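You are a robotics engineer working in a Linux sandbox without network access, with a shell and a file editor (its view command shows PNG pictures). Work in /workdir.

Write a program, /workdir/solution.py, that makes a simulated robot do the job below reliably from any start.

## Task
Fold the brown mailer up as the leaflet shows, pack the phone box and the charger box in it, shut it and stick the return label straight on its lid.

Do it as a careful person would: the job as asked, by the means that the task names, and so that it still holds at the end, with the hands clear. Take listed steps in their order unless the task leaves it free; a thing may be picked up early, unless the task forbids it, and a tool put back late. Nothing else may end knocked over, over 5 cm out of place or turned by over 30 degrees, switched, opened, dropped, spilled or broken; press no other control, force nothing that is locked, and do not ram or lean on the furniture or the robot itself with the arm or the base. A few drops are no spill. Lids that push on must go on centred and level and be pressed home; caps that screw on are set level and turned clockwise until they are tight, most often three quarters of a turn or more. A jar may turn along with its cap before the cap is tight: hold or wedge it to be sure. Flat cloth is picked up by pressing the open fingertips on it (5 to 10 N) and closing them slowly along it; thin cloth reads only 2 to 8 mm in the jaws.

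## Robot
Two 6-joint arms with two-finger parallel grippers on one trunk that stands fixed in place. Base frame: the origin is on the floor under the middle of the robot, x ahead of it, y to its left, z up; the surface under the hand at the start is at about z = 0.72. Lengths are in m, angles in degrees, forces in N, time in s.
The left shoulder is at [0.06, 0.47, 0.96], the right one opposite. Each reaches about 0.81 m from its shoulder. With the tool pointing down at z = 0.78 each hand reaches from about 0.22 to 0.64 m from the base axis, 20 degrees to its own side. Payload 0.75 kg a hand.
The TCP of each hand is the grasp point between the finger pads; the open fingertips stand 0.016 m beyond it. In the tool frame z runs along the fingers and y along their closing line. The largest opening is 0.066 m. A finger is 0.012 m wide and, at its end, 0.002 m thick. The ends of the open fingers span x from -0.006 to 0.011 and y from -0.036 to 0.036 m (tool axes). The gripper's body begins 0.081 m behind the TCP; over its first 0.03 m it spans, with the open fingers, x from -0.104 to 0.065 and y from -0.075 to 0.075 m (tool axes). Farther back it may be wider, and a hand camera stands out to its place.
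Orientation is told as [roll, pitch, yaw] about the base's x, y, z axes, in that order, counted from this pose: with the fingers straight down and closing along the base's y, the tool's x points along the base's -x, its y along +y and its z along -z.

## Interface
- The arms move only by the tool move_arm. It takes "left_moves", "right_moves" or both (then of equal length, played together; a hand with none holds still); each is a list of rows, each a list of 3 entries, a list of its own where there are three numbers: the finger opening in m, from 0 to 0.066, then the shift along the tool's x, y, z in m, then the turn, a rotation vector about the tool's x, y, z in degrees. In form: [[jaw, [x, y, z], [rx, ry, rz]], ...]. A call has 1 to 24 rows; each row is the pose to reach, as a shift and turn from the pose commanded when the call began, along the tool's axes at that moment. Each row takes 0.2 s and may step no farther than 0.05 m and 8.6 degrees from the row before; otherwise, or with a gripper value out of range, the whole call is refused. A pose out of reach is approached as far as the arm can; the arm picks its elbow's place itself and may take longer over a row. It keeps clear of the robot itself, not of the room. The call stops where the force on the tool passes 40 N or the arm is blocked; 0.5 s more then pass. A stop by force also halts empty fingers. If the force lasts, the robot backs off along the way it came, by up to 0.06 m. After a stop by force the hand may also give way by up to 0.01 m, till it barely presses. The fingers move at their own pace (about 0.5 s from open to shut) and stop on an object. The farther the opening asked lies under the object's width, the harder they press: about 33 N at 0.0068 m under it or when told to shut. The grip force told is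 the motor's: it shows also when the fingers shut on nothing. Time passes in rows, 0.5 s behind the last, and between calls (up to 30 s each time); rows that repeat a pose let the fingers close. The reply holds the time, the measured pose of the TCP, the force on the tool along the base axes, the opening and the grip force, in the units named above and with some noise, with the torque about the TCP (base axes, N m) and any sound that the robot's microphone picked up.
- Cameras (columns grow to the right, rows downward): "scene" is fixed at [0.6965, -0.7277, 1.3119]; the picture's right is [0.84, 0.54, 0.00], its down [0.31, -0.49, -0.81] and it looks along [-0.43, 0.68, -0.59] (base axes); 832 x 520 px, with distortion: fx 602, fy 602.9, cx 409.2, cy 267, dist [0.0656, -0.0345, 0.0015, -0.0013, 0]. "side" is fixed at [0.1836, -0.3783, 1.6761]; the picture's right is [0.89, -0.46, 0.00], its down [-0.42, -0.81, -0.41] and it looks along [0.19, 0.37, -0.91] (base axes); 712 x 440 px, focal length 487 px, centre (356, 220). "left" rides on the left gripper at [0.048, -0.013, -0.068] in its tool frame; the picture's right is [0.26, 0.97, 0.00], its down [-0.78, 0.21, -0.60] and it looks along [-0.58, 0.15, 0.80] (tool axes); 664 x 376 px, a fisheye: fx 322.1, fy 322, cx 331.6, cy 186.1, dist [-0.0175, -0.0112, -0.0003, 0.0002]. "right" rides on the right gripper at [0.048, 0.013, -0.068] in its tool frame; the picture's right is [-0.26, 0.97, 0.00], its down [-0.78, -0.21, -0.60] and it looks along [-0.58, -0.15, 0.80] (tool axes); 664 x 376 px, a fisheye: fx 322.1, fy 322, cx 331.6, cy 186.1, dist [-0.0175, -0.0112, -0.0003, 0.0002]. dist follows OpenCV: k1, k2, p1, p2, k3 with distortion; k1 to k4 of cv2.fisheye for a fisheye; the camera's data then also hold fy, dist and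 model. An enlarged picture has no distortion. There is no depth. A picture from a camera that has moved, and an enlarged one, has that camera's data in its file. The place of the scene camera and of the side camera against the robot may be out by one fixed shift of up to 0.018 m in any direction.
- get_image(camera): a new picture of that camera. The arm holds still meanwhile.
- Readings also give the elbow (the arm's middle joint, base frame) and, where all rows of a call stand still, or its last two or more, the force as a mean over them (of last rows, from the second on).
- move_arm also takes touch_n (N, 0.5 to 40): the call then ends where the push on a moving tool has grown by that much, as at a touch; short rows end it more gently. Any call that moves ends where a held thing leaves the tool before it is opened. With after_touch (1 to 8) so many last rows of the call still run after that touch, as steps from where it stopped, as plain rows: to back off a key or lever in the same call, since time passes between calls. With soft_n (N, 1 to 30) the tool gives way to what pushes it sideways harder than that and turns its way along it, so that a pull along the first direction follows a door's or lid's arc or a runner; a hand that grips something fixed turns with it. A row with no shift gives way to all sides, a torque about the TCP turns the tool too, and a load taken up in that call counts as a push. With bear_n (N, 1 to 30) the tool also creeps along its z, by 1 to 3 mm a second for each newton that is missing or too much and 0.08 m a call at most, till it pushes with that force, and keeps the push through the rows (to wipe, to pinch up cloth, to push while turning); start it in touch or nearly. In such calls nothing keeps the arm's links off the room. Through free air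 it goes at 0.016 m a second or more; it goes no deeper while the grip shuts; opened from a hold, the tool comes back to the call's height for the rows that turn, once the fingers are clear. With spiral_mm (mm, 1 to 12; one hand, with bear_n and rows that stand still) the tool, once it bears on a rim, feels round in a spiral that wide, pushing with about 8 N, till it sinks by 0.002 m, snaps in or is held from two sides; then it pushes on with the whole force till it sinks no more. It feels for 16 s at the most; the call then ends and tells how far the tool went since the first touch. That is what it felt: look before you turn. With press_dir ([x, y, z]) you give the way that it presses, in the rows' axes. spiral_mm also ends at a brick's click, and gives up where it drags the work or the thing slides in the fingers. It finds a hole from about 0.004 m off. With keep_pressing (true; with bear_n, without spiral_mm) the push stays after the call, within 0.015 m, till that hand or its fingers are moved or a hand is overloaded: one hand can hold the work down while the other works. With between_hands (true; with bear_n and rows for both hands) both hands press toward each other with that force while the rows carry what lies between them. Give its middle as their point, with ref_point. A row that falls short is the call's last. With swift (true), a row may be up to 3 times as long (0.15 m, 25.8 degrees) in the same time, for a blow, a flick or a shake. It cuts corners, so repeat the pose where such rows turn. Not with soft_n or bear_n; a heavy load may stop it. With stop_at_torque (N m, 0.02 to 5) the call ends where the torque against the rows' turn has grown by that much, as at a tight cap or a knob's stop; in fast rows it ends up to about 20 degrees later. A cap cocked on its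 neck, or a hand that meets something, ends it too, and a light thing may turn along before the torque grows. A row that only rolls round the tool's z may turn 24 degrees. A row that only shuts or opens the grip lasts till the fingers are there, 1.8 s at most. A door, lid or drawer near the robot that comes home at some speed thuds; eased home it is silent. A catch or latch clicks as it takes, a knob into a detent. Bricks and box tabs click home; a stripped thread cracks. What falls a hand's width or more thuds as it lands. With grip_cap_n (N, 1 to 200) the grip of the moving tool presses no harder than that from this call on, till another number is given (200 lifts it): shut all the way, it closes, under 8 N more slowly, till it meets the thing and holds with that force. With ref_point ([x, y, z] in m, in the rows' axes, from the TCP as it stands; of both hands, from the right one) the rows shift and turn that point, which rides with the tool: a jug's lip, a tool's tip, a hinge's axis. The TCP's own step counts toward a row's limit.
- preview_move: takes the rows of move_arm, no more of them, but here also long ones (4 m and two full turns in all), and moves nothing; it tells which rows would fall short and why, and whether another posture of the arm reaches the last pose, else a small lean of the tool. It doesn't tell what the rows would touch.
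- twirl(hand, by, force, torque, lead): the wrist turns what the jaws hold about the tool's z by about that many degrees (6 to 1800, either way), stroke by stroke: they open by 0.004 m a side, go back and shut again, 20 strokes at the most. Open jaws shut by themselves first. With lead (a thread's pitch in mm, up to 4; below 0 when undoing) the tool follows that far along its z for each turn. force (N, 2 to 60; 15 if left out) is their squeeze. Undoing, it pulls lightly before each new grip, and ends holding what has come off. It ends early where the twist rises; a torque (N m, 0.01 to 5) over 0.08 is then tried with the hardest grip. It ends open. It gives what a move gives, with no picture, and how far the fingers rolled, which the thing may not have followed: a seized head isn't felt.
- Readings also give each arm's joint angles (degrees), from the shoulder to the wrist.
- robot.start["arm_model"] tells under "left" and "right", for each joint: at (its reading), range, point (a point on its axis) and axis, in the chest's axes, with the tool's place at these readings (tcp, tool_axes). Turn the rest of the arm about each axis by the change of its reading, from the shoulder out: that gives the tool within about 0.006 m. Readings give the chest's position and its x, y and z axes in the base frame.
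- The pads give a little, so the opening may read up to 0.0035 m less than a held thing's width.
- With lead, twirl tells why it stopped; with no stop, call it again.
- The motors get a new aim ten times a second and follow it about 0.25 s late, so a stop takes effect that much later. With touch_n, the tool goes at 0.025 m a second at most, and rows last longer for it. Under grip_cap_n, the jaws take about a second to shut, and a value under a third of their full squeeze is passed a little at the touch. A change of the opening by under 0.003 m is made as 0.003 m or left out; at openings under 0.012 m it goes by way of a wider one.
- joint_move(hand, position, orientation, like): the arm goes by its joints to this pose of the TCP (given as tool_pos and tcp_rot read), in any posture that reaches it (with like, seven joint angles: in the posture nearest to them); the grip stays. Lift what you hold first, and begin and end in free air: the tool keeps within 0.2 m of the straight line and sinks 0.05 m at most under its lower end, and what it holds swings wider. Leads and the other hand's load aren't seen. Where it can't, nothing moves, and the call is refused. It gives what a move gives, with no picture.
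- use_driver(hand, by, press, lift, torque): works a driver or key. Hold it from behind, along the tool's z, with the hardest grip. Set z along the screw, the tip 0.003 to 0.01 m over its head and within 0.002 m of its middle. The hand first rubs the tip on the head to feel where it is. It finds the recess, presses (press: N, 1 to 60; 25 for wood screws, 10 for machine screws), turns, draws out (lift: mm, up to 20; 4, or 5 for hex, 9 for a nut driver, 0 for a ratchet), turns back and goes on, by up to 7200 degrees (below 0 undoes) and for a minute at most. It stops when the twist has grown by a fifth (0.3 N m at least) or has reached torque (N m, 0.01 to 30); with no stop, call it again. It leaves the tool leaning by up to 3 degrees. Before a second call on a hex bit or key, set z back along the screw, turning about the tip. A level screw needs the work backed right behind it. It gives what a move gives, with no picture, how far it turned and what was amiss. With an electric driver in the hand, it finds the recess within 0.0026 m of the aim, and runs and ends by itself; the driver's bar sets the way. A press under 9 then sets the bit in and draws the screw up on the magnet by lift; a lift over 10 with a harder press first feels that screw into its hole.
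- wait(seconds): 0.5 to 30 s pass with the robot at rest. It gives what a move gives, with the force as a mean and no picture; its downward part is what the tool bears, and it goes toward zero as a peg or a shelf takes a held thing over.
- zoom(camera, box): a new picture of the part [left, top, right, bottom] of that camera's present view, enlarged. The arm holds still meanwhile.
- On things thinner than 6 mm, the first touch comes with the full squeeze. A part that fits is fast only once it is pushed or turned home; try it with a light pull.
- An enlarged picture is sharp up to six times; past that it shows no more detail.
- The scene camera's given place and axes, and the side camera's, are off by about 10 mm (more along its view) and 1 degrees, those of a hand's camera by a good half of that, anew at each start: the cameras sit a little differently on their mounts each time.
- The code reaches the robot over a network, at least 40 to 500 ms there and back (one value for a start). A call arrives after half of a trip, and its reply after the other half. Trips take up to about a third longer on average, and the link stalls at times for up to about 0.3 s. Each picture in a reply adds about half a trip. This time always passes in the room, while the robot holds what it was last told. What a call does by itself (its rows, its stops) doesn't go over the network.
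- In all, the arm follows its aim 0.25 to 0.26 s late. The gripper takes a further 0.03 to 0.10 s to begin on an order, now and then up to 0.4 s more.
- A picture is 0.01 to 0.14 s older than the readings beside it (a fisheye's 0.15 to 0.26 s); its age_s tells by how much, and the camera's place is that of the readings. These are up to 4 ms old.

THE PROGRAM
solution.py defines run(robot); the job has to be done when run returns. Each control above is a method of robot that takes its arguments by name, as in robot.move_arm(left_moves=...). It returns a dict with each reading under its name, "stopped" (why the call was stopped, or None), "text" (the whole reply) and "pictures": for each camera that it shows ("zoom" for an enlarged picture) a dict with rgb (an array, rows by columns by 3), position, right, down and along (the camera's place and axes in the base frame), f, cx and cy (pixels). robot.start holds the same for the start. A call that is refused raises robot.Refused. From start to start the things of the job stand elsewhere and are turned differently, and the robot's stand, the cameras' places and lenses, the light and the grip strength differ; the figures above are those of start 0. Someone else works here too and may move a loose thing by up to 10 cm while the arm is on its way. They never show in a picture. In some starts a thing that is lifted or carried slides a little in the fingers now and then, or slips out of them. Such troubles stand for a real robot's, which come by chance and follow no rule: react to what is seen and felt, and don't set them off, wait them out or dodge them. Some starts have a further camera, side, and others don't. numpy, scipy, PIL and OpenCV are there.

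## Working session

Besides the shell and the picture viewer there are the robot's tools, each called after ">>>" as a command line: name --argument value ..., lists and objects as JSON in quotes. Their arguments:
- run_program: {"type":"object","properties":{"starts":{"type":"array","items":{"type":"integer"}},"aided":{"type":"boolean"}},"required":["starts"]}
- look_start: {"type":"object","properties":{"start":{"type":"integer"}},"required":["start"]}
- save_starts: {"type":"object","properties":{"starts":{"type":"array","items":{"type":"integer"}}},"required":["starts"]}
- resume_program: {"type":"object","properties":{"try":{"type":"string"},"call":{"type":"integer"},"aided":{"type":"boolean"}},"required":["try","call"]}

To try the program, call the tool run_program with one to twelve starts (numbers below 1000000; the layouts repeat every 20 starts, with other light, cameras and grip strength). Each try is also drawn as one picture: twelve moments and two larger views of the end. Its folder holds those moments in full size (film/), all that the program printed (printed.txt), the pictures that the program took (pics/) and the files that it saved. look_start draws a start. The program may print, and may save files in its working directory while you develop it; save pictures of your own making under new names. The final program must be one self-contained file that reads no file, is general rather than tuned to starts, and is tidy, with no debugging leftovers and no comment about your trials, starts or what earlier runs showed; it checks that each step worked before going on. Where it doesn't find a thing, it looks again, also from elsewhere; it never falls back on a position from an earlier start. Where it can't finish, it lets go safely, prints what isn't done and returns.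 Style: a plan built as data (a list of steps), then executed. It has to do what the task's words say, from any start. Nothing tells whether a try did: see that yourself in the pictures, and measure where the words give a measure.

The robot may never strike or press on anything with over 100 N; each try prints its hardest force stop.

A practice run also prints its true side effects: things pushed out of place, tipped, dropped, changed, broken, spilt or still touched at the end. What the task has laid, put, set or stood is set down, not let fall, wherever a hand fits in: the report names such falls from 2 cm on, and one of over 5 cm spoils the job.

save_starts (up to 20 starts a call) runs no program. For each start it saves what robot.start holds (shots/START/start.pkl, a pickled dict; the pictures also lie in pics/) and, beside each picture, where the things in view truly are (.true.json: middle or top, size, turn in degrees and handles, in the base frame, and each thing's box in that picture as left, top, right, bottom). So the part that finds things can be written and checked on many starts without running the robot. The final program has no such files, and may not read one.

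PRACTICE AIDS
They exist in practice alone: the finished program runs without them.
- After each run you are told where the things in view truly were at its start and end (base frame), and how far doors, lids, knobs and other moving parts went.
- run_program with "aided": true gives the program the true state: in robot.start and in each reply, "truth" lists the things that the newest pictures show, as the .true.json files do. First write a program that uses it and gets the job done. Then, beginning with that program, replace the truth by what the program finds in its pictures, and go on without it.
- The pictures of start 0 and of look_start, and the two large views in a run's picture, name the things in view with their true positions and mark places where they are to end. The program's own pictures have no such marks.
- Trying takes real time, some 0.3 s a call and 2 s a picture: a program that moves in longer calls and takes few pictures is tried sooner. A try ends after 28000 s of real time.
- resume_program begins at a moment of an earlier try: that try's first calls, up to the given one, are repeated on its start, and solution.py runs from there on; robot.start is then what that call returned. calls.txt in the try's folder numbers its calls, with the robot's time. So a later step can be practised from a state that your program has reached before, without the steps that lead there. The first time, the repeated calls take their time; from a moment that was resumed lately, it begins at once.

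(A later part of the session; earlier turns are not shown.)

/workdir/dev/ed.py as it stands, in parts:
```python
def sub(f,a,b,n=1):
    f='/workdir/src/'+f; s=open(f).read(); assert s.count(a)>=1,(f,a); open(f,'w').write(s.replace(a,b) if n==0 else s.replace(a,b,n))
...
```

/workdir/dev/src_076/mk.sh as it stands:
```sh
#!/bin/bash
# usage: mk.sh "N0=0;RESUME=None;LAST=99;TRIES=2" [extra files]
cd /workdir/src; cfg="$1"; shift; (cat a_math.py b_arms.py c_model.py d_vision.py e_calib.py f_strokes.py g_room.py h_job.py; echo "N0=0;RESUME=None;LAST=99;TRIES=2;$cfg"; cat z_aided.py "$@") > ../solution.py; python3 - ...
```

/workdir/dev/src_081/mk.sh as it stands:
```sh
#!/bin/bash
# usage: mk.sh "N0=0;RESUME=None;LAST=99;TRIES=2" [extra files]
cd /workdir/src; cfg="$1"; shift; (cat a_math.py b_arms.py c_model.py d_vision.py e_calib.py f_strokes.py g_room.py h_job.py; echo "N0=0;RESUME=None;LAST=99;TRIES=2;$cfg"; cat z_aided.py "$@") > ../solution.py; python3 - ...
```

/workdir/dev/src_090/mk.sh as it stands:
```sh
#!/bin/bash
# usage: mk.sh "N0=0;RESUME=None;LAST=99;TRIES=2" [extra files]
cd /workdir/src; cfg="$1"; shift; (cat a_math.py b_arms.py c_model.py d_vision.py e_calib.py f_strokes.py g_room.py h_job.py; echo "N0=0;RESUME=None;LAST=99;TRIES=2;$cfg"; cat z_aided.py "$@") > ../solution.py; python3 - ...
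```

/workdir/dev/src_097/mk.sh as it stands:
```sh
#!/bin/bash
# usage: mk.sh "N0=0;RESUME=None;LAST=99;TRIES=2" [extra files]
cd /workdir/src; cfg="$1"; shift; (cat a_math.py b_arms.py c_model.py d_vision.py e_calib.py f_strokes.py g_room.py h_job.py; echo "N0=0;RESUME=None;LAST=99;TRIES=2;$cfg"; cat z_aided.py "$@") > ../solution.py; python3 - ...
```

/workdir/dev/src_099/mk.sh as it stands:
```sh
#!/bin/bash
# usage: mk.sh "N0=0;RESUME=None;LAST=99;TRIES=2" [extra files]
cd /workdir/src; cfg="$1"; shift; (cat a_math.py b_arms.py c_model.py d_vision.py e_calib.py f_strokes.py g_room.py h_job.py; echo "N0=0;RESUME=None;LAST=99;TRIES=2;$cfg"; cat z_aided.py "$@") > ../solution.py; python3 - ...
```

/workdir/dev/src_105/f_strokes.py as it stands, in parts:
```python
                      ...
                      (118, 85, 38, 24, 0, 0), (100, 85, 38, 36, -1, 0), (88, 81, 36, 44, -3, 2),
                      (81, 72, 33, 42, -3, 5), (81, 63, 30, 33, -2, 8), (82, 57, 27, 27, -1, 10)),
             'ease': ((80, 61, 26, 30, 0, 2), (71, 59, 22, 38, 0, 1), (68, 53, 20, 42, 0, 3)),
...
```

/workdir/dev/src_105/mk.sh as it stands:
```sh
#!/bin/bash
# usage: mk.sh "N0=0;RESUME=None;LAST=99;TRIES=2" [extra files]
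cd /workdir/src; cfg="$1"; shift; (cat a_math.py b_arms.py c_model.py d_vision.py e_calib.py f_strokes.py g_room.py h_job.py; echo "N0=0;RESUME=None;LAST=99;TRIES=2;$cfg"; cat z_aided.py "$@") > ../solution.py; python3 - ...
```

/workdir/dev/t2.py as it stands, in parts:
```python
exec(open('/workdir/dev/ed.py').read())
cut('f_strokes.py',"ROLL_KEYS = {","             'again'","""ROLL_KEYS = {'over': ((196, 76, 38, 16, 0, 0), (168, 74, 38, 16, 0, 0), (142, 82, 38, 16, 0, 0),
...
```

>>> resume_program --try "105_start113" --call 499 --aided true

```text
start 113: the program ran to its end; ended at 1040 s after 121 calls; force stops 0; side effects: none; picture: runs/113_start113/film.png
truly, at the start (base frame, m): brown mailer middle [0.252, 0.106, 0.721], turned -96.0 degrees; phone box middle [0.562, 0.277, 0.729], turned 36.0 degrees; brown mailer inside top [0.256, 0.106, 0.723], turned -96.0 degrees; charger box middle [0.413, 0.336, 0.729], turned -155.0 degrees; return label middle [0.358, -0.243, 0.795], turned -94.0 degrees; brown mailer right outer wall middle [0.239, -0.021, 0.721], turned to -0.0 degrees (shut 90.0, open 0.0); brown mailer right back ear middle [0.324, -0.021, 0.721], turned to 0.0 degrees (shut 90.0, open 0.0); brown mailer right wall top middle [0.236, -0.054, 0.721], turned to 0.0 degrees (shut 90.0, open 0.0); brown mailer right inner wall middle [0.233, -0.086, 0.721], turned to 0.0 degrees (shut 90.0, open 0.0); brown mailer right front ear middle [0.156, -0.005, 0.721], turned to -0.0 degrees (shut 90.0, open 0.0); brown mailer back wall middle [0.337, 0.098, 0.721], turned to -0.0 degrees (shut 90.0, open 0.0); brown mailer right lid wing middle [0.412, -0.018, 0.721], turned to 0.0 degrees (shut 90.0, open 0.0); brown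 mailer left inner wall middle [0.27, 0.299, 0.721], turned to 0.0 degrees (shut 90.0, open 0.0); brown mailer left back ear middle [0.347, 0.218, 0.721], turned to 0.0 degrees (shut 90.0, open 0.0); brown mailer left lid wing middle [0.432, 0.198, 0.721], turned to 0.0 degrees (shut 90.0, open 0.0); brown mailer left wall top middle [0.267, 0.266, 0.721], turned to 0.0 degrees (shut 90.0, open 0.0)
truly, at the end (base frame, m): brown mailer middle [0.362, 0.122, 0.721], turned -86.0 degrees; phone box middle [0.562, 0.277, 0.729], turned 36.0 degrees; brown mailer inside top [0.366, 0.122, 0.723], turned -86.0 degrees; charger box middle [0.481, 0.331, 0.729], turned -156.0 degrees; return label middle [0.358, -0.243, 0.795], turned -94.0 degrees; brown mailer left lid wing middle [0.415, 0.234, 0.836], turned to 0.2 degrees (shut 90.0, open 0.0); brown mailer right lid wing middle [0.43, 0.017, 0.836], turned to 0.9 degrees (shut 90.0, open 0.0); brown mailer right inner wall middle [0.376, -0.07, 0.728], turned to 12.7 degrees (shut 90.0, open 0.0); label feeder middle [0.401, -0.245, 0.757], turned -94.0 degrees; brown mailer left wall top middle [0.355, 0.217, 0.781], turned to 90.0 degrees (shut 90.0, open 0.0); brown mailer right wall top middle [0.373, -0.039, 0.722], turned to 0.0 degrees (shut 90.0, open 0.0); brown mailer left outer wall middle [0.355, 0.22, 0.751], turned to 89.5 degrees (shut 90.0, open 0.0); brown mailer left inner wall middle [0.356, 0.213, 0.752], turned to 89.3 degrees (shut 90.0, open 0.0); brown mailer left back ear middle [0.388, 0.219, 0.751], turned to 89.5 degrees (shut 90.0, open 0.0); brown mailer left front ear middle [0.323, 0.214, 0.751], turned to 89.5 degrees (shut 90.0, open 0.0); brown mailer right back ear middle [0.402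, 0.025, 0.751], turned to 79.5 degrees (shut 90.0, open 0.0)
truly, parts that move: brown mailer right outer wall turns from 90 (shut) to 0 (open) degrees: -0 at the start, -5 to 1.4 on the way, 0.4 at the end; brown mailer right back ear turns from 90 (shut) to 0 (open) degrees: 0 at the start, -24.3 to 152.8 on the way, 79.5 at the end; brown mailer right wall top turns from 90 (shut) to 0 (open) degrees: 0 at the start, -0.4 to 3.4 on the way, 0 at the end; brown mailer right inner wall turns from 90 (shut) to 0 (open) degrees: 0 at the start, -0.1 to 34.9 on the way, 12.7 at the end; brown mailer right front ear turns from 90 (shut) to 0 (open) degrees: -0 at the start, -32.5 to 163 on the way, 85.8 at the end; brown mailer back wall turns from 90 (shut) to 0 (open) degrees: -0 at the start, -0.2 to 146.4 on the way, 88 at the end; brown mailer right lid wing turns from 90 (shut) to 0 (open) degrees: 0 at the start, 0 to 1.1 on the way, 0.9 at the end; brown mailer left inner wall turns from 90 (shut) to 0 (open) degrees: 0 at the start, 0 to 111.5 on the way, 89.3 at the end
DONE @ 620
real 101
```

>>> resume_program --try "105_start118" --call 487 --aided true

```text
start 118: the program ran to its end; ended at 1058 s after 121 calls; force stops 0; side effects: none; picture: runs/114_start118/film.png
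truly, at the start (base frame, m): brown mailer middle [0.306, -0.139, 0.721], turned -88.0 degrees; phone box middle [0.481, 0.152, 0.729], turned 87.0 degrees; brown mailer inside top [0.31, -0.139, 0.723], turned -88.0 degrees; charger box middle [0.335, 0.189, 0.729], turned -64.0 degrees; return label middle [0.397, -0.373, 0.795], turned -86.0 degrees; label feeder middle [0.44, -0.37, 0.757], turned -86.0 degrees; brown mailer right back ear middle [0.395, -0.256, 0.721], turned to 0.0 degrees (shut 90.0, open 0.0); brown mailer right inner wall middle [0.312, -0.332, 0.721], turned to 0.0 degrees (shut 90.0, open 0.0); brown mailer right wall top middle [0.311, -0.3, 0.721], turned to 0.0 degrees (shut 90.0, open 0.0); brown mailer right outer wall middle [0.31, -0.267, 0.721], turned to -0.0 degrees (shut 90.0, open 0.0); brown mailer left inner wall middle [0.3, 0.054, 0.721], turned to 0.0 degrees (shut 90.0, open 0.0); brown mailer right lid wing middle [0.481, -0.243, 0.721], turned to 0.0 degrees (shut 90.0, open 0.0); brown mailer left wall top middle [0.301, 0.021, 0.721], turned to 0.0 degrees (shut 90.0, open 0.0); brown mailer left back ear middle [0.387, -0.017, 0.721], turned to 0.0 degrees (shut 90.0, open 0.0); brown mailer left outer wall middle [0.302, -0.011, 0.721], turned to -0.0 degrees (shut 90.0, open 0.0); brown mailer right front ear middle [0.225, -0.262, 0.721], turned to -0.0 degrees (shut 90.0, open 0.0)
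truly, at the end (base frame, m): brown mailer middle [0.359, 0.118, 0.721], turned -88.0 degrees; phone box middle [0.483, 0.154, 0.729], turned 89.0 degrees; brown mailer inside top [0.363, 0.118, 0.723], turned -88.0 degrees; charger box middle [0.241, 0.188, 0.729], turned -63.0 degrees; return label middle [0.397, -0.373, 0.795], turned -86.0 degrees; brown mailer left lid wing middle [0.416, 0.228, 0.836], turned to 0.0 degrees (shut 90.0, open 0.0); brown mailer right lid wing middle [0.423, 0.011, 0.836], turned to 0.3 degrees (shut 90.0, open 0.0); brown mailer right inner wall middle [0.365, -0.075, 0.727], turned to 10.7 degrees (shut 90.0, open 0.0); brown mailer left wall top middle [0.356, 0.213, 0.781], turned to 90.1 degrees (shut 90.0, open 0.0); brown mailer right wall top middle [0.364, -0.043, 0.722], turned to -0.1 degrees (shut 90.0, open 0.0); brown mailer left outer wall middle [0.356, 0.216, 0.751], turned to 89.5 degrees (shut 90.0, open 0.0); brown mailer left inner wall middle [0.356, 0.209, 0.752], turned to 89.2 degrees (shut 90.0, open 0.0); brown mailer left back ear middle [0.389, 0.214, 0.751], turned to 89.5 degrees (shut 90.0, open 0.0); brown mailer left front ear middle [0.323, 0.212, 0.751], turned to 89.5 degrees (shut 90.0, open 0.0); brown mailer right back ear middle [0.395, 0.02, 0.751], turned to 81.4 degrees (shut 90.0, open 0.0); brown mailer right outer wall middle [0.363, -0.01, 0.722], turned to 0.4 degrees (shut 90.0, open 0.0)
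truly, parts that move: brown mailer right back ear turns from 90 (shut) to 0 (open) degrees: 0 at the start, -27.3 to 153.8 on the way, 81.4 at the end; brown mailer right inner wall turns from 90 (shut) to 0 (open) degrees: 0 at the start, 0 to 31.7 on the way, 10.7 at the end; brown mailer right wall top turns from 90 (shut) to 0 (open) degrees: 0 at the start, -0.1 to 7 on the way, -0.1 at the end; brown mailer right outer wall turns from 90 (shut) to 0 (open) degrees: -0 at the start, -0.2 to 1 on the way, 0.4 at the end; brown mailer left inner wall turns from 90 (shut) to 0 (open) degrees: 0 at the start, 0 to 111.3 on the way, 89.2 at the end; brown mailer right lid wing turns from 90 (shut) to 0 (open) degrees: 0 at the start, 0 to 0.4 on the way, 0.3 at the end; brown mailer left wall top turns from 90 (shut) to 0 (open) degrees: 0 at the start, -0.1 to 97.8 on the way, 90.1 at the end; brown mailer left back ear turns from 90 (shut) to 0 (open) degrees: 0 at the start, -21 to 157 on the way, 89.5 at the end
DONE @ 608
real 124
```

```bash
cd /workdir; for r in 112_start111 113_start113 114_start118; do echo $r; cat runs/$r/trace.txt | cut -c1-160 | sed -n 5,26p; done
```

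```text
112_start111
#5 [-28 118  85] l d[1 0 0] F[-3  3  2] w24.5/0 outerL=73.4
#7 [-28 100  85] l d[ 0 -3  2] F[-3  4  2] w36.2/0 outerL=87.1
#9 [-28  88  81] l d[ 0 -4  2] F[-2  5  3] w44.0/0 topL=18.9 innerL=21.1 front_earL=90.1 outerL=90.5
#11 [-28  81  72] l d[ 0 -5  3] F[-1  3  5] w41.4/1 topL=41.1 innerL=26.6
#13 [-28  81  63] l d[-1  1 -2] F[0 2 7] w33.8/1 topL=83.0 outerL=82.2
#15 [-28  82  57] l d[-1 -2  2] F[ 0  0 12] w27.8/3 innerL=30.9 outerL=83.9 back_earL=94.4
#17 [-28  80  61] l d[-1 -1  1] F[ 1  0 -2] w30.8/0 topL=75.1 back_earL=88.8
#19 [-28  71  59] l d[0 0 2] F[-3  4  3] w37.8/0 innerL=29.2 outerL=87.7
#21 [-28  68  53] l d[-2  1 -1] F[-2  4  3] w40.8/0 topL=87.5 innerL=32.6
#23 [-28  67  45] l d[-1  2 -2] F[-2  3  4] w38.0/0 topL=97.3 innerL=36.3
#25 [-28  67  34] l d[-2  2 -3] F[-3  4  4] w32.4/0 innerL=47.9
#27 [-28  71  23] l d[-1  1  1] F[-3  3  4] w29.6/1 innerL=57.4
#29 [-28  80  21] l d[ 0 -3  6] F[-3  0  1] w26.3/2 innerL=64.2
#31 [-28  90  23] l d[1 0 6] F[ 2 -2 -1] w8.3/33 innerL=112.4 outerL=90.0 topL=67.6
   ! 924 heard: click, click
#33 [-28  90  18] l d[2 0 3] F[-2  4 17] w8.8/12 innerL=99.9 topL=80.5 back=87.2
#35 [-28  90  18] l d[2 0 3] F[-2  4  8] w8.8/13 
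#37 [-28  90  18] l d[ 1 -2  1] F[0 1 1] w13.9/0 
#39 [-28  78  19] l d[-2  1 -1] F[ 4 -4 -2] w35.9/0 
  956s #40 front_earL=85 back_earL=84 outerL=92 topL=93 innerL=92 | moved [-2  1] 0  topL!81
  984s #42 topL=101 innerL=85 | moved [-1  4] 0  topL!94
DONE @ 558
113_start113
#5 [-28 118  85] l d[1 0 0] F[-3  3  2] w24.1/0 outerL=71.3
#7 [-28 100  85] l d[ 1 -1  1] F[-3  3  1] w36.3/0 front_earL=88.9 outerL=84.6
#9 [-28  88  81] l d[ 1 -3  1] F[-2  3  5] w44.0/0 topL=16.1 innerL=26.6 outerL=90.4
#11 [-28  81  72] l d[ 1 -3  1] F[-2  3  5] w41.1/1 topL=42.2 innerL=34.2
#13 [-28  81  63] l d[ 1  1 -2] F[-1  2  5] w33.7/1 topL=83.3 outerL=84.3 innerL=31.1
#15 [-28  82  57] l d[ 0  0 -2] F[0 0 9] w27.4/3 topL=81.5 outerL=86.6 innerL=53.8 back_earL=89.1
#17 [-28  80  61] l d[0 0 0] F[-1  1 -1] w30.3/0 topL=73.8 innerL=39.9 outerL=82.3
#19 [-28  71  59] l d[1 0 0] F[-3  3  1] w38.1/0 innerL=38.3 outerL=86.8
#21 [-28  68  53] l d[ 0  1 -2] F[-2  3  4] w42.2/0 topL=81.3 innerL=43.0 outerL=85.0
#23 [-28  67  45] l d[ 0  1 -2] F[-3  3  4] w39.2/0 topL=87.1 outerL=87.2 innerL=47.0
#25 [-28  67  34] l d[-1  2 -2] F[-2  2  2] w31.8/1 innerL=49.7 topL=97.5
#27 [-28  71  23] l d[0 1 0] F[-3  1  3] w28.9/0 innerL=60.2 outerL=88.9
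#29 [-28  80  21] l d[ 0 -4  2] F[-3 -3  0] w27.0/4 innerL=63.2
#31 [-28  90  23] l d[ 1 -1  3] F[ 2 -1 -2] w8.1/33 innerL=111.5 topL=68.5
   ! 985 heard: click, click
#33 [-28  90  18] l d[ 2 -1  2] F[-2  4 19] w8.9/13 innerL=100.0 topL=80.4 back=87.2
#35 [-28  90  18] l d[ 2 -1  2] F[-1  3  8] w8.9/13 
#37 [-28  90  18] l d[ 0 -1  0] F[-1  1  1] w13.7/0 
#39 [-28  78  19] l d[-1  0  0] F[ 3 -3 -2] w35.9/0 
  1013s #40 back=88 back_earL=89 outerL=90 topL=80 innerL=104 | moved [-1  0] 0 
  1039s #42 topL=100 innerL=84 | moved [-1  1] 0  topL!90
DONE @ 620
114_start118
#5 [-28 118  85] l d[1 1 0] F[-2  2  1] w23.9/0 outerL=69.8
#7 [-28 100  85] l d[ 1 -1  1] F[-2  3  1] w35.6/0 outerL=83.7 back_earL=88.3
#9 [-28  88  81] l d[ 1 -3  1] F[-2  5  4] w43.6/0 topL=16.8 innerL=20.8 front_earL=90.0 outerL=90.4 back_earL=90.0
#11 [-28  81  72] l d[ 1 -3  1] F[-2  1  5] w41.2/1 topL=39.3 innerL=31.3
#13 [-28  81  63] l d[ 1  1 -2] F[-2  1  7] w33.7/2 topL=80.8 outerL=83.8
#15 [-28  82  57] l d[ 1  0 -4] F[-1  0  8] w27.5/2 outerL=86.8 innerL=58.6
#17 [-28  80  61] l d[0 0 1] F[ 0  0 -2] w30.4/1 topL=68.8 front_earL=88.1 innerL=43.5 outerL=78.1 back_earL=87.7
#19 [-28  71  59] l d[ 1  1 -1] F[-3  3  3] w38.5/0 topL=71.0 outerL=79.7
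#21 [-28  68  53] l d[1 1 0] F[-2  1  4] w41.8/1 topL=68.1 innerL=53.8 outerL=83.2 back_earL=92.5 back=85.8
#23 [-28  67  45] l d[ 1  2 -1] F[-2  2  3] w37.8/1 topL=76.2 innerL=59.1 outerL=86.0 back_earL=89.0
#25 [-28  67  34] l d[ 0  2 -2] F[-2  2  2] w32.2/0 innerL=60.9 outerL=88.0 topL=86.9
#27 [-28  71  23] l d[ 1  2 -1] F[-3  2  2] w29.3/0 topL=97.8
#29 [-28  80  21] l d[ 1 -3  5] F[-4 -4  2] w27.5/4 innerL=63.4
#31 [-28  90  23] l d[ 2 -1  6] F[ 2 -3 -1] w8.3/33 innerL=111.3 outerL=90.0 topL=68.7
   ! 1000 heard: click, click
#33 [-28  90  18] l d[3 0 0] F[-2  1 14] w8.8/12 front_earL=89.8 innerL=99.7 topL=80.7 back=87.5
#35 [-28  90  18] l d[ 3 -1  0] F[2 0 3] w8.8/12 
#37 [-28  90  18] l d[ 1 -1  0] F[-1  0  2] w13.9/0 
#39 [-28  78  19] l d[-1  0  0] F[ 3 -4 -4] w35.8/0 
  1030s #40 front_earL=86 outerL=92 topL=89 innerL=96 | moved [1 1] -1  topL!81
  1058s #42  | moved [-1  2] 0 
DONE @ 608
```

```bash
cd /workdir/src; ./mk.sh "ROLL_KEYS['over']=ROLL_KEYS['over'][:-1];RESUME=[('108_start218',9),('105_start111',9),('105_start113',9),('105_start118',9),('105_start128',9)];LAST=9;TRIES=1;TRACE=lambda s,arms,ways,o:3 if arms[0].side>0 and ways[0].p[0]==-28 and ways[0].p[2]<90 and ways[0].p[1]<170 else 0"
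```

```text
(no output)
```

>>> resume_program --try "108_start218" --call 488 --aided true

```text
start 218: the program ran to its end; ended at 973 s after 120 calls; force stops 0; side effects: none; picture: runs/115_start218/film.png
truly, at the start (base frame, m): brown mailer middle [0.306, -0.139, 0.721], turned -88.0 degrees; phone box middle [0.481, 0.152, 0.729], turned 87.0 degrees; brown mailer inside top [0.31, -0.139, 0.723], turned -88.0 degrees; charger box middle [0.335, 0.189, 0.729], turned -64.0 degrees; return label middle [0.397, -0.373, 0.795], turned -86.0 degrees; brown mailer left inner wall middle [0.3, 0.054, 0.721], turned to 0.0 degrees (shut 90.0, open 0.0); brown mailer left wall top middle [0.301, 0.021, 0.721], turned to 0.0 degrees (shut 90.0, open 0.0); brown mailer right back ear middle [0.395, -0.256, 0.721], turned to 0.0 degrees (shut 90.0, open 0.0); brown mailer right outer wall middle [0.31, -0.267, 0.721], turned to -0.0 degrees (shut 90.0, open 0.0); brown mailer right wall top middle [0.311, -0.3, 0.721], turned to 0.0 degrees (shut 90.0, open 0.0); brown mailer back wall middle [0.393, -0.137, 0.721], turned to -0.0 degrees (shut 90.0, open 0.0); brown mailer left outer wall middle [0.302, -0.011, 0.721], turned to -0.0 degrees (shut 90.0, open 0.0); label feeder middle [0.44, -0.37, 0.757], turned -86.0 degrees; brown mailer left back ear middle [0.387, -0.017, 0.721], turned to 0.0 degrees (shut 90.0, open 0.0); brown mailer right inner wall middle [0.312, -0.332, 0.721], turned to 0.0 degrees (shut 90.0, open 0.0); brown mailer right lid wing middle [0.481, -0.243, 0.721], turned to 0.0 degrees (shut 90.0, open 0.0)
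truly, at the end (base frame, m): brown mailer middle [0.357, 0.116, 0.721], turned -88.0 degrees; phone box middle [0.481, 0.152, 0.729], turned 87.0 degrees; brown mailer inside top [0.361, 0.116, 0.723], turned -88.0 degrees; charger box middle [0.241, 0.188, 0.729], turned -64.0 degrees; return label middle [0.397, -0.373, 0.795], turned -86.0 degrees; brown mailer left lid wing middle [0.414, 0.226, 0.836], turned to 1.2 degrees (shut 90.0, open 0.0); brown mailer right lid wing middle [0.421, 0.009, 0.836], turned to 0.8 degrees (shut 90.0, open 0.0); brown mailer right inner wall middle [0.363, -0.077, 0.727], turned to 10.9 degrees (shut 90.0, open 0.0); brown mailer left wall top middle [0.354, 0.211, 0.781], turned to 89.5 degrees (shut 90.0, open 0.0); brown mailer right wall top middle [0.362, -0.045, 0.722], turned to -0.2 degrees (shut 90.0, open 0.0); brown mailer left outer wall middle [0.354, 0.214, 0.751], turned to 89.5 degrees (shut 90.0, open 0.0); brown mailer left front ear middle [0.322, 0.21, 0.751], turned to 89.5 degrees (shut 90.0, open 0.0); brown mailer left inner wall middle [0.354, 0.207, 0.752], turned to 89.8 degrees (shut 90.0, open 0.0); brown mailer left back ear middle [0.387, 0.212, 0.751], turned to 89.5 degrees (shut 90.0, open 0.0); brown mailer right back ear middle [0.393, 0.017, 0.751], turned to 78.0 degrees (shut 90.0, open 0.0); brown mailer right outer wall middle [0.361, -0.012, 0.722], turned to 0.0 degrees (shut 90.0, open 0.0)
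truly, parts that move: brown mailer left inner wall turns from 90 (shut) to 0 (open) degrees: 0 at the start, 0 to 112.5 on the way, 89.8 at the end; brown mailer left wall top turns from 90 (shut) to 0 (open) degrees: 0 at the start, 0 to 92.6 on the way, 89.5 at the end; brown mailer right back ear turns from 90 (shut) to 0 (open) degrees: 0 at the start, 0 to 78.1 on the way, 78 at the end; brown mailer right outer wall turns from 90 (shut) to 0 (open) degrees: -0 at the start, -0 to 0.5 on the way, 0 at the end; brown mailer right wall top turns from 90 (shut) to 0 (open) degrees: 0 at the start, -0.2 to 0 on the way, -0.2 at the end; brown mailer back wall turns from 90 (shut) to 0 (open) degrees: -0 at the start, -0 to 87.9 on the way, 87.9 at the end; brown mailer left outer wall turns from 90 (shut) to 0 (open) degrees: -0 at the start, -0 to 90.4 on the way, 89.5 at the end; brown mailer left back ear turns from 90 (shut) to 0 (open) degrees: 0 at the start, 0 to 96.5 on the way, 89.5 at the end
DONE @ 608
real 109
```

>>> resume_program --try "105_start111" --call 439 --aided true

```text
start 111: the program ran to its end; ended at 981 s after 115 calls; force stops 0; side effects: none; picture: runs/116_start111/film.png
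truly, at the start (base frame, m): brown mailer middle [0.331, 0.017, 0.721], turned -72.0 degrees; phone box middle [0.518, 0.291, 0.729], turned -125.0 degrees; brown mailer inside top [0.335, 0.018, 0.723], turned -72.0 degrees; charger box middle [0.395, 0.333, 0.729], turned 93.0 degrees; return label middle [0.491, -0.229, 0.795], turned -101.0 degrees; brown mailer right outer wall middle [0.372, -0.105, 0.721], turned to -0.0 degrees (shut 90.0, open 0.0); brown mailer right front ear middle [0.289, -0.124, 0.721], turned to -0.0 degrees (shut 90.0, open 0.0); brown mailer right wall top middle [0.382, -0.136, 0.721], turned to 0.0 degrees (shut 90.0, open 0.0); brown mailer right inner wall middle [0.392, -0.167, 0.721], turned to 0.0 degrees (shut 90.0, open 0.0); brown mailer right back ear middle [0.45, -0.071, 0.721], turned to 0.0 degrees (shut 90.0, open 0.0); brown mailer front wall middle [0.25, -0.01, 0.721], turned to 0.0 degrees (shut 90.0, open 0.0); brown mailer back wall middle [0.413, 0.044, 0.721], turned to -0.0 degrees (shut 90.0, open 0.0); brown mailer left lid wing middle [0.46, 0.174, 0.721], turned to 0.0 degrees (shut 90.0, open 0.0); brown mailer right lid wing middle [0.528, -0.033, 0.721], turned to 0.0 degrees (shut 90.0, open 0.0); label feeder middle [0.533, -0.237, 0.757], turned -101.0 degrees; brown mailer left back ear middle [0.374, 0.157, 0.721], turned to 0.0 degrees (shut 90.0, open 0.0)
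truly, at the end (base frame, m): brown mailer middle [0.353, -0.023, 0.721], turned -92.0 degrees; phone box middle [0.518, 0.291, 0.729], turned -125.0 degrees; brown mailer inside top [0.357, -0.023, 0.723], turned -92.0 degrees; charger box middle [0.395, 0.333, 0.729], turned 93.0 degrees; return label middle [0.491, -0.229, 0.795], turned -101.0 degrees; brown mailer left lid wing middle [0.417, 0.084, 0.836], turned to 0.1 degrees (shut 90.0, open 0.0); brown mailer right lid wing middle [0.41, -0.133, 0.836], turned to 0.8 degrees (shut 90.0, open 0.0); brown mailer right inner wall middle [0.347, -0.215, 0.728], turned to 11.5 degrees (shut 90.0, open 0.0); brown mailer left wall top middle [0.355, 0.072, 0.78], turned to 91.9 degrees (shut 90.0, open 0.0); silver charging socket middle [0.355, -0.355, 0.722], turned -90.0 degrees; brown mailer right wall top middle [0.348, -0.184, 0.722], turned to 0.1 degrees (shut 90.0, open 0.0); brown mailer left outer wall middle [0.355, 0.076, 0.751], turned to 89.5 degrees (shut 90.0, open 0.0); brown mailer left back ear middle [0.388, 0.071, 0.751], turned to 89.5 degrees (shut 90.0, open 0.0); brown mailer left inner wall middle [0.355, 0.068, 0.751], turned to 87.4 degrees (shut 90.0, open 0.0); brown mailer left front ear middle [0.323, 0.073, 0.751], turned to 89.5 degrees (shut 90.0, open 0.0); blue battery cover middle [0.275, -0.36, 0.724], turned -90.0 degrees
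truly, parts that move: brown mailer right outer wall turns from 90 (shut) to 0 (open) degrees: -0 at the start, -0 to 0.4 on the way, 0.4 at the end; brown mailer right front ear turns from 90 (shut) to 0 (open) degrees: -0 at the start, -0 to 90.8 on the way, 90.8 at the end; brown mailer right wall top turns from 90 (shut) to 0 (open) degrees: 0 at the start, 0 to 0.1 on the way, 0.1 at the end; brown mailer right inner wall turns from 90 (shut) to 0 (open) degrees: 0 at the start, 0 to 11.5 on the way, 11.5 at the end; brown mailer right back ear turns from 90 (shut) to 0 (open) degrees: 0 at the start, 0 to 81.4 on the way, 81.3 at the end; brown mailer front wall turns from 90 (shut) to 0 (open) degrees: 0 at the start, 0 to 88 on the way, 88 at the end; brown mailer back wall turns from 90 (shut) to 0 (open) degrees: -0 at the start, -0 to 88 on the way, 88 at the end; brown mailer left lid wing turns from 90 (shut) to 0 (open) degrees: 0 at the start, 0 to 0.1 on the way, 0.1 at the end
DONE @ 554
real 116
```

```bash
cd /workdir; for r in $(ls runs | tail -2); do echo $r; cat runs/$r/trace.txt | cut -c1-160 | sed -n 6,30p; done
```

```text
115_start218
#7 [-28 100  85] l d[ 1 -1  0] F[-2  3  2] w35.6/0 outerL=83.1 back_earL=87.7
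#9 [-28  88  81] l d[ 0 -3  0] F[-3  4  3] w43.6/0 topL=22.4 innerL=17.3 front_earL=90.0 outerL=90.4 back_earL=90.1
#11 [-28  81  72] l d[ 0 -4  0] F[-1  1  6] w41.3/1 topL=49.4 innerL=25.6 back_earL=92.3
#13 [-28  81  63] l d[ 0 -2 -1] F[-1  0 10] w34.3/3 topL=74.3 outerL=88.1 innerL=30.3 back_earL=94.7
#15 [-28  80  61] l d[ 0  0 -1] F[-1  1  3] w31.4/1 topL=80.4 back_earL=89.2
#17 [-28  71  59] l d[1 1 0] F[-3  3  5] w37.6/0 outerL=90.4 innerL=28.0 back_earL=96.5 back=82.2
#19 [-28  68  53] l d[1 1 0] F[-2  3  6] w40.9/1 topL=83.8 innerL=39.2
#21 [-28  67  45] l d[ 1  2 -2] F[-2  2  5] w38.3/1 topL=90.6 outerL=88.0 innerL=45.6 back_earL=89.2 back=84.0
#23 [-28  67  34] l d[ 0  2 -2] F[-2  1  3] w31.7/1 innerL=57.0
#25 [-28  71  23] l d[ 0  2 -1] F[-3  1  2] w29.0/1 innerL=68.5 topL=92.6
#27 [-28  80  21] l d[ 0 -4  3] F[-3 -4  0] w27.4/4 innerL=71.8
#29 [-28  90  23] l d[ 0 -2  4] F[ 3 -4  0] w8.3/25 innerL=112.5 outerL=90.0 topL=67.5
   ! 918 heard: click, click
#31 [-28  90  18] l d[ 1 -2  0] F[-3  1 14] w8.9/11 innerL=99.3 topL=81.1 front=87.5 back=87.3
#33 [-28  90  18] l d[ 1 -2  0] F[-2  1  3] w8.9/12 
#35 [-28  90  18] l d[ 0 -2 -1] F[0 0 1] w13.9/0 
#37 [-28  78  19] l d[-2  0  0] F[ 2 -4 -3] w36.0/0 
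  944s #38 back=88 front_earL=84 outerL=93 topL=88 innerL=100 | moved [-1  1] 0  topL!81
  972s #40  | moved [-2  3] 0  innerL!90 back_earL!90
DONE @ 608
settles [2.  1.9 0.5]
real 109
116_start111
#7 [-28 100  85] l d[ 0 -3  2] F[-3  3  2] w36.3/0 outerL=86.7
#9 [-28  88  81] l d[ 0 -4  2] F[-3  5  3] w44.1/0 topL=18.9 innerL=21.0 front_earL=90.1 outerL=90.5
#11 [-28  81  72] l d[ 0 -4  2] F[0 3 6] w41.6/1 topL=42.0 innerL=26.3
#13 [-28  81  63] l d[ 0  1 -2] F[-1  2  8] w33.0/2 topL=83.0 outerL=82.5 back_earL=93.7
#15 [-28  80  61] l d[0 1 0] F[-3  3  3] w30.0/0 topL=86.5 innerL=20.0 back_earL=91.7
#17 [-28  71  59] l d[0 1 1] F[-3  5  3] w37.8/0 topL=83.0 innerL=18.1 outerL=90.4
#19 [-28  68  53] l d[ 0  2 -1] F[-2  3  4] w42.1/0 topL=96.7
#21 [-28  67  45] l d[ 0  1 -1] F[-2  2  5] w39.3/1 topL=98.7 innerL=29.5 back_earL=89.6
#23 [-28  67  34] l d[-2  2 -3] F[-3  3  4] w31.8/1 innerL=48.0
#25 [-28  71  23] l d[-1  0  0] F[-3  3  3] w31.8/2 innerL=55.4
#27 [-28  80  21] l d[-1 -3  5] F[-4  0  1] w26.6/2 innerL=63.8 topL=97.0
#29 [-28  90  23] l d[0 0 5] F[ 3 -2 -1] w8.3/33 innerL=110.2 topL=69.9
   ! 921 heard: click, click
#31 [-28  90  18] l d[1 0 2] F[-3  4 17] w8.8/12 innerL=98.3 topL=82.1 back=87.2
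#33 [-28  90  18] l d[1 0 2] F[-2  4  7] w8.8/12 
#35 [-28  90  18] l d[ 0 -2  0] F[1 1 1] w13.8/0 
#37 [-28  78  19] l d[-2  0 -1] F[ 4 -6 -3] w35.7/0 
  951s #38 front_earL=83 back_earL=88 outerL=90 topL=87 innerL=100 | moved [0 2] 0 
  980s #40 back_earL=83 | moved [-1  2] 0  innerL!87 front_earL!90
DONE @ 554
settles [0.8 1.2 0.7]
real 116
```

```bash
cd /workdir; cp -r src dev/src_107_backup 2>/dev/null; python3 - <<'E'
exec(open('/workdir/dev/ed.py').read())
import os; os.chdir('/workdir/src')
sub('f_strokes.py',"(81, 72, 33, 42, -3, 5), (81, 63, 30, 33, -2, 8), (82, 57, 27, 27, -1, 10)),","(81, 72, 33, 42, -3, 5), (81, 63, 30, 33, -2, 8)),")
E
sed -n 232,246p src/f_strokes.py; cd src; ./mk.sh "TRIES=9"; grep -n "Step(" h_job.py | head -30
```

```text
    return (skim(*under, True) + move('go', *lift, step=15, hold=1) + move('go', *lift[-2:2:-1], step=20)
            + leave(lift[3].but(back=50)))


# The rolling fingertip (v, z), the hand's lean, the opening, and the force outward and downward.
ROLL_KEYS = {'over': ((196, 76, 38, 16, 0, 0), (168, 74, 38, 16, 0, 0), (142, 82, 38, 16, 0, 0),
                      (118, 85, 38, 24, 0, 0), (100, 85, 38, 36, -1, 0), (88, 81, 36, 44, -3, 2),
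                      (81, 72, 33, 42, -3, 5), (81, 63, 30, 33, -2, 8)),
             'ease': ((80, 61, 26, 30, 0, 2), (71, 59, 22, 38, 0, 1), (68, 53, 20, 42, 0, 3)),
             'again': ((138, 95, 42, 66, 0, 0), (88, 88, 45, 66, 0, 0), (66, 85, 45, 66, 0, 0), (53, 77, 40, 62, 0, 0),
                       (57, 61, 30, 50, 0, 2), (62, 50, 20, 42, 0, 3)),
             'down': ((67, 45, 15, 38, 0, 4), (67, 34, 10, 32, 0, 5), (71, 23, 3, 30, 1, 2), (80, 21, -2, 26, 3, -4))}


def roll_stroke(creased=False):
509:    Step('find the mailer', Job.survey, (), lambda job: 'survey' in job.achieved),
510:    Step('find the boxes and the label', Job.find_things, (), lambda job: job.bounds is not None, 2),
511:    Step('raise the front wall', Job.raise_wall, ('front',), lambda job: job.folded(front=79)),
512:    Step('raise the back wall', Job.raise_wall, ('back',), lambda job: job.folded(back=78)),
513:    Step('loosen the left side', Job.loosen_side, (1,), lambda job: job.folded(innerL=6)),
514:    Step('loosen the right side', Job.loosen_side, (-1,), lambda job: job.folded(innerR=6)),
515:    Step('fold the right ears in', Job.fold_ears, (-1,), lambda job: job.folded(front_earR=76, back_earR=76), 6),
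516:    Step('fold the left ears in', Job.fold_ears, (1,), lambda job: job.folded(front_earL=76, back_earL=76), 6),
517:    Step('lift the left side', Job.lift_side, (1,), lambda job: job.folded(outerL=25)),
518:    Step('roll the left side over', Job.roll_side, (1,), lambda job: 'topL' in job.locked),
519:    Step('lift the right side', Job.lift_side, (-1,), lambda job: job.folded(outerR=25)),
520:    Step('roll the right side over', Job.roll_side, (-1,), lambda job: 'topR' in job.locked),
521:    Step('pack the phone box', Job.pack, ('phone',), lambda job: 'phone' in job.achieved, 6),
522:    Step('pack the charger box', Job.pack, ('charger',), lambda job: 'charger' in job.achieved, 6),
523:    Step('fold the wings in', Job.fold_wings, (), lambda job: job.folded(lid=45) and job.wings_in()),
524:    Step('crease the tuck flap', Job.crease_tuck, (), lambda job: job.folded(tuck=45)),
525:    Step('tuck the flap in', Job.tuck_in, (), Job.tucked_in),
526:    Step('shut the lid', Job.shut_lid, (), lambda job: job.folded(lid=86, tuck=50), 4),
527:    Step('stick the label on', Job.stick_label, (), lambda job: 'label' in job.achieved, 3),
```

>>> run_program --starts '[238,258,220,221,222,223,224,225,226,227,228,229]' --aided true

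```text
start 238: the program ran to its end; ended at 1690 s after 982 calls; force stops 0; side effects: none; picture: runs/117_start238/film.png
truly, at the start (base frame, m): brown mailer middle [0.306, -0.139, 0.721], turned -88.0 degrees; phone box middle [0.481, 0.152, 0.729], turned 87.0 degrees; brown mailer inside top [0.31, -0.139, 0.723], turned -88.0 degrees; charger box middle [0.335, 0.189, 0.729], turned -64.0 degrees; return label middle [0.397, -0.373, 0.795], turned -86.0 degrees; brown mailer left inner wall middle [0.3, 0.054, 0.721], turned to 0.0 degrees (shut 90.0, open 0.0); brown mailer left wall top middle [0.301, 0.021, 0.721], turned to 0.0 degrees (shut 90.0, open 0.0); brown mailer left outer wall middle [0.302, -0.011, 0.721], turned to -0.0 degrees (shut 90.0, open 0.0); label feeder middle [0.44, -0.37, 0.757], turned -86.0 degrees; brown mailer left back ear middle [0.387, -0.017, 0.721], turned to 0.0 degrees (shut 90.0, open 0.0); brown mailer right back ear middle [0.395, -0.256, 0.721], turned to 0.0 degrees (shut 90.0, open 0.0); brown mailer right outer wall middle [0.31, -0.267, 0.721], turned to -0.0 degrees (shut 90.0, open 0.0); brown mailer right wall top middle [0.311, -0.3, 0.721], turned to 0.0 degrees (shut 90.0, open 0.0); brown mailer right inner wall middle [0.312, -0.332, 0.721], turned to 0.0 degrees (shut 90.0, open 0.0); brown mailer right lid wing middle [0.481, -0.243, 0.721], turned to 0.0 degrees (shut 90.0, open 0.0); brown mailer left front ear middle [0.218, -0.022, 0.721], turned to -0.0 degrees (shut 90.0, open 0.0)
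truly, at the end (base frame, m): brown mailer middle [0.41, -0.005, 0.721], turned -88.0 degrees; phone box middle [0.422, -0.004, 0.732], turned 91.0 degrees; brown mailer inside top [0.414, -0.005, 0.723], turned -88.0 degrees; charger box middle [0.411, -0.004, 0.75], turned -89.0 degrees; return label middle [0.413, -0.028, 0.78], turned -88.0 degrees; label feeder middle [0.44, -0.37, 0.757], turned -86.0 degrees; brown mailer left wall top middle [0.407, 0.09, 0.781], turned to 88.9 degrees (shut 90.0, open 0.0); brown mailer right wall top middle [0.413, -0.1, 0.781], turned to 90.3 degrees (shut 90.0, open 0.0); brown mailer left outer wall middle [0.407, 0.094, 0.751], turned to 89.5 degrees (shut 90.0, open 0.0); brown mailer right outer wall middle [0.413, -0.103, 0.751], turned to 89.5 degrees (shut 90.0, open 0.0); brown mailer left lid wing middle [0.408, 0.083, 0.757], turned to 88.9 degrees (shut 90.0, open 0.0); brown mailer left inner wall middle [0.407, 0.087, 0.752], turned to 90.4 degrees (shut 90.0, open 0.0); brown mailer right lid wing middle [0.413, -0.092, 0.756], turned to 88.9 degrees (shut 90.0, open 0.0); brown mailer right inner wall middle [0.412, -0.096, 0.751], turned to 89.0 degrees (shut 90.0, open 0.0); brown mailer right front ear middle [0.381, -0.101, 0.75], turned to 89.5 degrees (shut 90.0, open 0.0); brown mailer left front ear middle [0.375, 0.089, 0.75], turned to 89.5 degrees (shut 90.0, open 0.0)
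truly, parts that move: brown mailer left inner wall turns from 90 (shut) to 0 (open) degrees: 0 at the start, -0.1 to 111.6 on the way, 90.4 at the end; brown mailer left wall top turns from 90 (shut) to 0 (open) degrees: 0 at the start, -0.2 to 94.3 on the way, 88.9 at the end; brown mailer left outer wall turns from 90 (shut) to 0 (open) degrees: -0 at the start, -3.7 to 90.8 on the way, 89.5 at the end; brown mailer left back ear turns from 90 (shut) to 0 (open) degrees: 0 at the start, -21.4 to 156.8 on the way, 89.5 at the end; brown mailer right back ear turns from 90 (shut) to 0 (open) degrees: 0 at the start, -28.2 to 166.1 on the way, 89.5 at the end; brown mailer right outer wall turns from 90 (shut) to 0 (open) degrees: -0 at the start, -0.2 to 90.4 on the way, 89.5 at the end; brown mailer right wall top turns from 90 (shut) to 0 (open) degrees: 0 at the start, -0.1 to 97.5 on the way, 90.3 at the end; brown mailer right inner wall turns from 90 (shut) to 0 (open) degrees: 0 at the start, 0 to 107.5 on the way, 89 at the end
DONE @ 982
real 1176

start 258: the program ran to its end; ended at 1620 s after 988 calls; force stops 0; side effects: none; picture: runs/117_start258/film.png
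truly, at the start (base frame, m): brown mailer middle [0.306, -0.139, 0.721], turned -88.0 degrees; phone box middle [0.481, 0.152, 0.729], turned 87.0 degrees; brown mailer inside top [0.31, -0.139, 0.723], turned -88.0 degrees; charger box middle [0.335, 0.189, 0.729], turned -64.0 degrees; return label middle [0.397, -0.373, 0.795], turned -86.0 degrees; brown mailer right back ear middle [0.395, -0.256, 0.721], turned to 0.0 degrees (shut 90.0, open 0.0); brown mailer right outer wall middle [0.31, -0.267, 0.721], turned to -0.0 degrees (shut 90.0, open 0.0); label feeder middle [0.44, -0.37, 0.757], turned -86.0 degrees; brown mailer back wall middle [0.393, -0.137, 0.721], turned to -0.0 degrees (shut 90.0, open 0.0); brown mailer right lid wing middle [0.481, -0.243, 0.721], turned to 0.0 degrees (shut 90.0, open 0.0); brown mailer right wall top middle [0.311, -0.3, 0.721], turned to 0.0 degrees (shut 90.0, open 0.0); brown mailer right inner wall middle [0.312, -0.332, 0.721], turned to 0.0 degrees (shut 90.0, open 0.0); brown mailer lid middle [0.477, -0.134, 0.721], turned to -0.0 degrees (shut 90.0, open 0.0); brown mailer right front ear middle [0.226, -0.262, 0.721], turned to -0.0 degrees (shut 90.0, open 0.0); brown mailer left inner wall middle [0.3, 0.054, 0.721], turned to 0.0 degrees (shut 90.0, open 0.0); brown mailer left wall top middle [0.301, 0.022, 0.721], turned to 0.0 degrees (shut 90.0, open 0.0)
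truly, at the end (base frame, m): brown mailer middle [0.458, -0.005, 0.721], turned -99.0 degrees; phone box middle [0.469, -0.001, 0.732], turned 82.0 degrees; brown mailer inside top [0.462, -0.005, 0.723], turned -99.0 degrees; charger box middle [0.46, 0.006, 0.75], turned -99.0 degrees; return label middle [0.397, -0.373, 0.795], turned -86.0 degrees; brown mailer left lid wing middle [0.494, 0.09, 0.827], turned to 54.8 degrees (shut 90.0, open 0.0); brown mailer right lid wing middle [0.463, -0.106, 0.827], turned to 56.5 degrees (shut 90.0, open 0.0); label feeder middle [0.44, -0.37, 0.757], turned -86.0 degrees; brown mailer left wall top middle [0.472, 0.089, 0.781], turned to 88.4 degrees (shut 90.0, open 0.0); brown mailer right wall top middle [0.443, -0.099, 0.781], turned to 90.2 degrees (shut 90.0, open 0.0); brown mailer left outer wall middle [0.473, 0.093, 0.751], turned to 89.5 degrees (shut 90.0, open 0.0); brown mailer right outer wall middle [0.443, -0.102, 0.751], turned to 89.5 degrees (shut 90.0, open 0.0); brown mailer left front ear middle [0.441, 0.094, 0.75], turned to 89.5 degrees (shut 90.0, open 0.0); brown mailer left inner wall middle [0.472, 0.086, 0.752], turned to 90.9 degrees (shut 90.0, open 0.0); brown mailer right front ear middle [0.412, -0.094, 0.75], turned to 89.5 degrees (shut 90.0, open 0.0); brown mailer right inner wall middle [0.444, -0.095, 0.751], turned to 89.1 degrees (shut 90.0, open 0.0)
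truly, parts that move: brown mailer right back ear turns from 90 (shut) to 0 (open) degrees: 0 at the start, -29 to 156.4 on the way, 89.5 at the end; brown mailer right outer wall turns from 90 (shut) to 0 (open) degrees: -0 at the start, -0.2 to 90.3 on the way, 89.5 at the end; brown mailer back wall turns from 90 (shut) to 0 (open) degrees: -0 at the start, -0 to 91.3 on the way, 90.2 at the end; brown mailer right lid wing turns from 90 (shut) to 0 (open) degrees: 0 at the start, -0.2 to 96.8 on the way, 56.5 at the end; brown mailer right wall top turns from 90 (shut) to 0 (open) degrees: 0 at the start, -0.1 to 97.3 on the way, 90.2 at the end; brown mailer right inner wall turns from 90 (shut) to 0 (open) degrees: 0 at the start, 0 to 110.1 on the way, 89.1 at the end; brown mailer lid turns from 90 (shut) to 0 (open) degrees: -0 at the start, -5.9 to 45.4 on the way, 18.9 at the end; brown mailer right front ear turns from 90 (shut) to 0 (open) degrees: -0 at the start, -31.2 to 165.1 on the way, 89.5 at the end
While trying to fold the wings in: an arm is kept from its way
While trying to fold the wings in: an arm is kept from its way
While trying to fold the wings in: an arm is kept from its way
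While trying to fold the wings in: an arm is kept from its way
While trying to fold the wings in: the left hand does not hold what it should
FAILED fold the wings in
real 1182

start 220: the program ran to its end; ended at 1587 s after 964 calls; force stops 1, the hardest at 42 N; side effects: none; picture: runs/117_start220/film.png
truly, at the start (base frame, m): brown mailer middle [0.232, -0.017, 0.721], turned -86.0 degrees; phone box middle [0.59, 0.134, 0.729], turned -25.0 degrees; brown mailer inside top [0.236, -0.017, 0.723], turned -86.0 degrees; charger box middle [0.458, 0.198, 0.729], turned -1.0 degrees; return label middle [0.399, -0.394, 0.795], turned -94.0 degrees; brown mailer right lid wing middle [0.41, -0.114, 0.721], turned to 0.0 degrees (shut 90.0, open 0.0); label feeder middle [0.441, -0.398, 0.757], turned -94.0 degrees; brown mailer right back ear middle [0.324, -0.131, 0.721], turned to 0.0 degrees (shut 90.0, open 0.0); brown mailer right inner wall middle [0.244, -0.21, 0.721], turned to 0.0 degrees (shut 90.0, open 0.0); brown mailer right wall top middle [0.242, -0.178, 0.721], turned to 0.0 degrees (shut 90.0, open 0.0); brown mailer left back ear middle [0.309, 0.108, 0.721], turned to 0.0 degrees (shut 90.0, open 0.0); brown mailer right outer wall middle [0.24, -0.145, 0.721], turned to -0.0 degrees (shut 90.0, open 0.0); brown mailer left lid wing middle [0.396, 0.103, 0.721], turned to 0.0 degrees (shut 90.0, open 0.0); brown mailer left outer wall middle [0.224, 0.111, 0.721], turned to -0.0 degrees (shut 90.0, open 0.0); brown mailer left wall top middle [0.221, 0.144, 0.721], turned to 0.0 degrees (shut 90.0, open 0.0); brown mailer left inner wall middle [0.219, 0.176, 0.721], turned to 0.0 degrees (shut 90.0, open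 0.0)
truly, at the end (base frame, m): brown mailer middle [0.404, -0.026, 0.721], turned -89.0 degrees; phone box middle [0.411, -0.028, 0.732], turned -89.0 degrees; brown mailer inside top [0.408, -0.025, 0.723], turned -89.0 degrees; charger box middle [0.404, -0.023, 0.75], turned -89.0 degrees; return label middle [0.406, -0.047, 0.78], turned -89.0 degrees; label feeder middle [0.441, -0.398, 0.757], turned -94.0 degrees; brown mailer right wall top middle [0.404, -0.121, 0.78], turned to 93.5 degrees (shut 90.0, open 0.0); brown mailer left wall top middle [0.403, 0.07, 0.781], turned to 89.7 degrees (shut 90.0, open 0.0); brown mailer right outer wall middle [0.404, -0.124, 0.751], turned to 89.5 degrees (shut 90.0, open 0.0); brown mailer left outer wall middle [0.403, 0.073, 0.751], turned to 89.5 degrees (shut 90.0, open 0.0); brown mailer right lid wing middle [0.405, -0.113, 0.756], turned to 88.9 degrees (shut 90.0, open 0.0); brown mailer right front ear middle [0.373, -0.121, 0.75], turned to 89.5 degrees (shut 90.0, open 0.0); brown mailer right inner wall middle [0.404, -0.117, 0.751], turned to 85.8 degrees (shut 90.0, open 0.0); brown mailer right back ear middle [0.435, -0.12, 0.749], turned to 89.5 degrees (shut 90.0, open 0.0); brown mailer left lid wing middle [0.403, 0.062, 0.757], turned to 88.9 degrees (shut 90.0, open 0.0); brown mailer left inner wall middle [0.403, 0.066, 0.752], turned to 89.6 degrees (shut 90.0, open 0.0)
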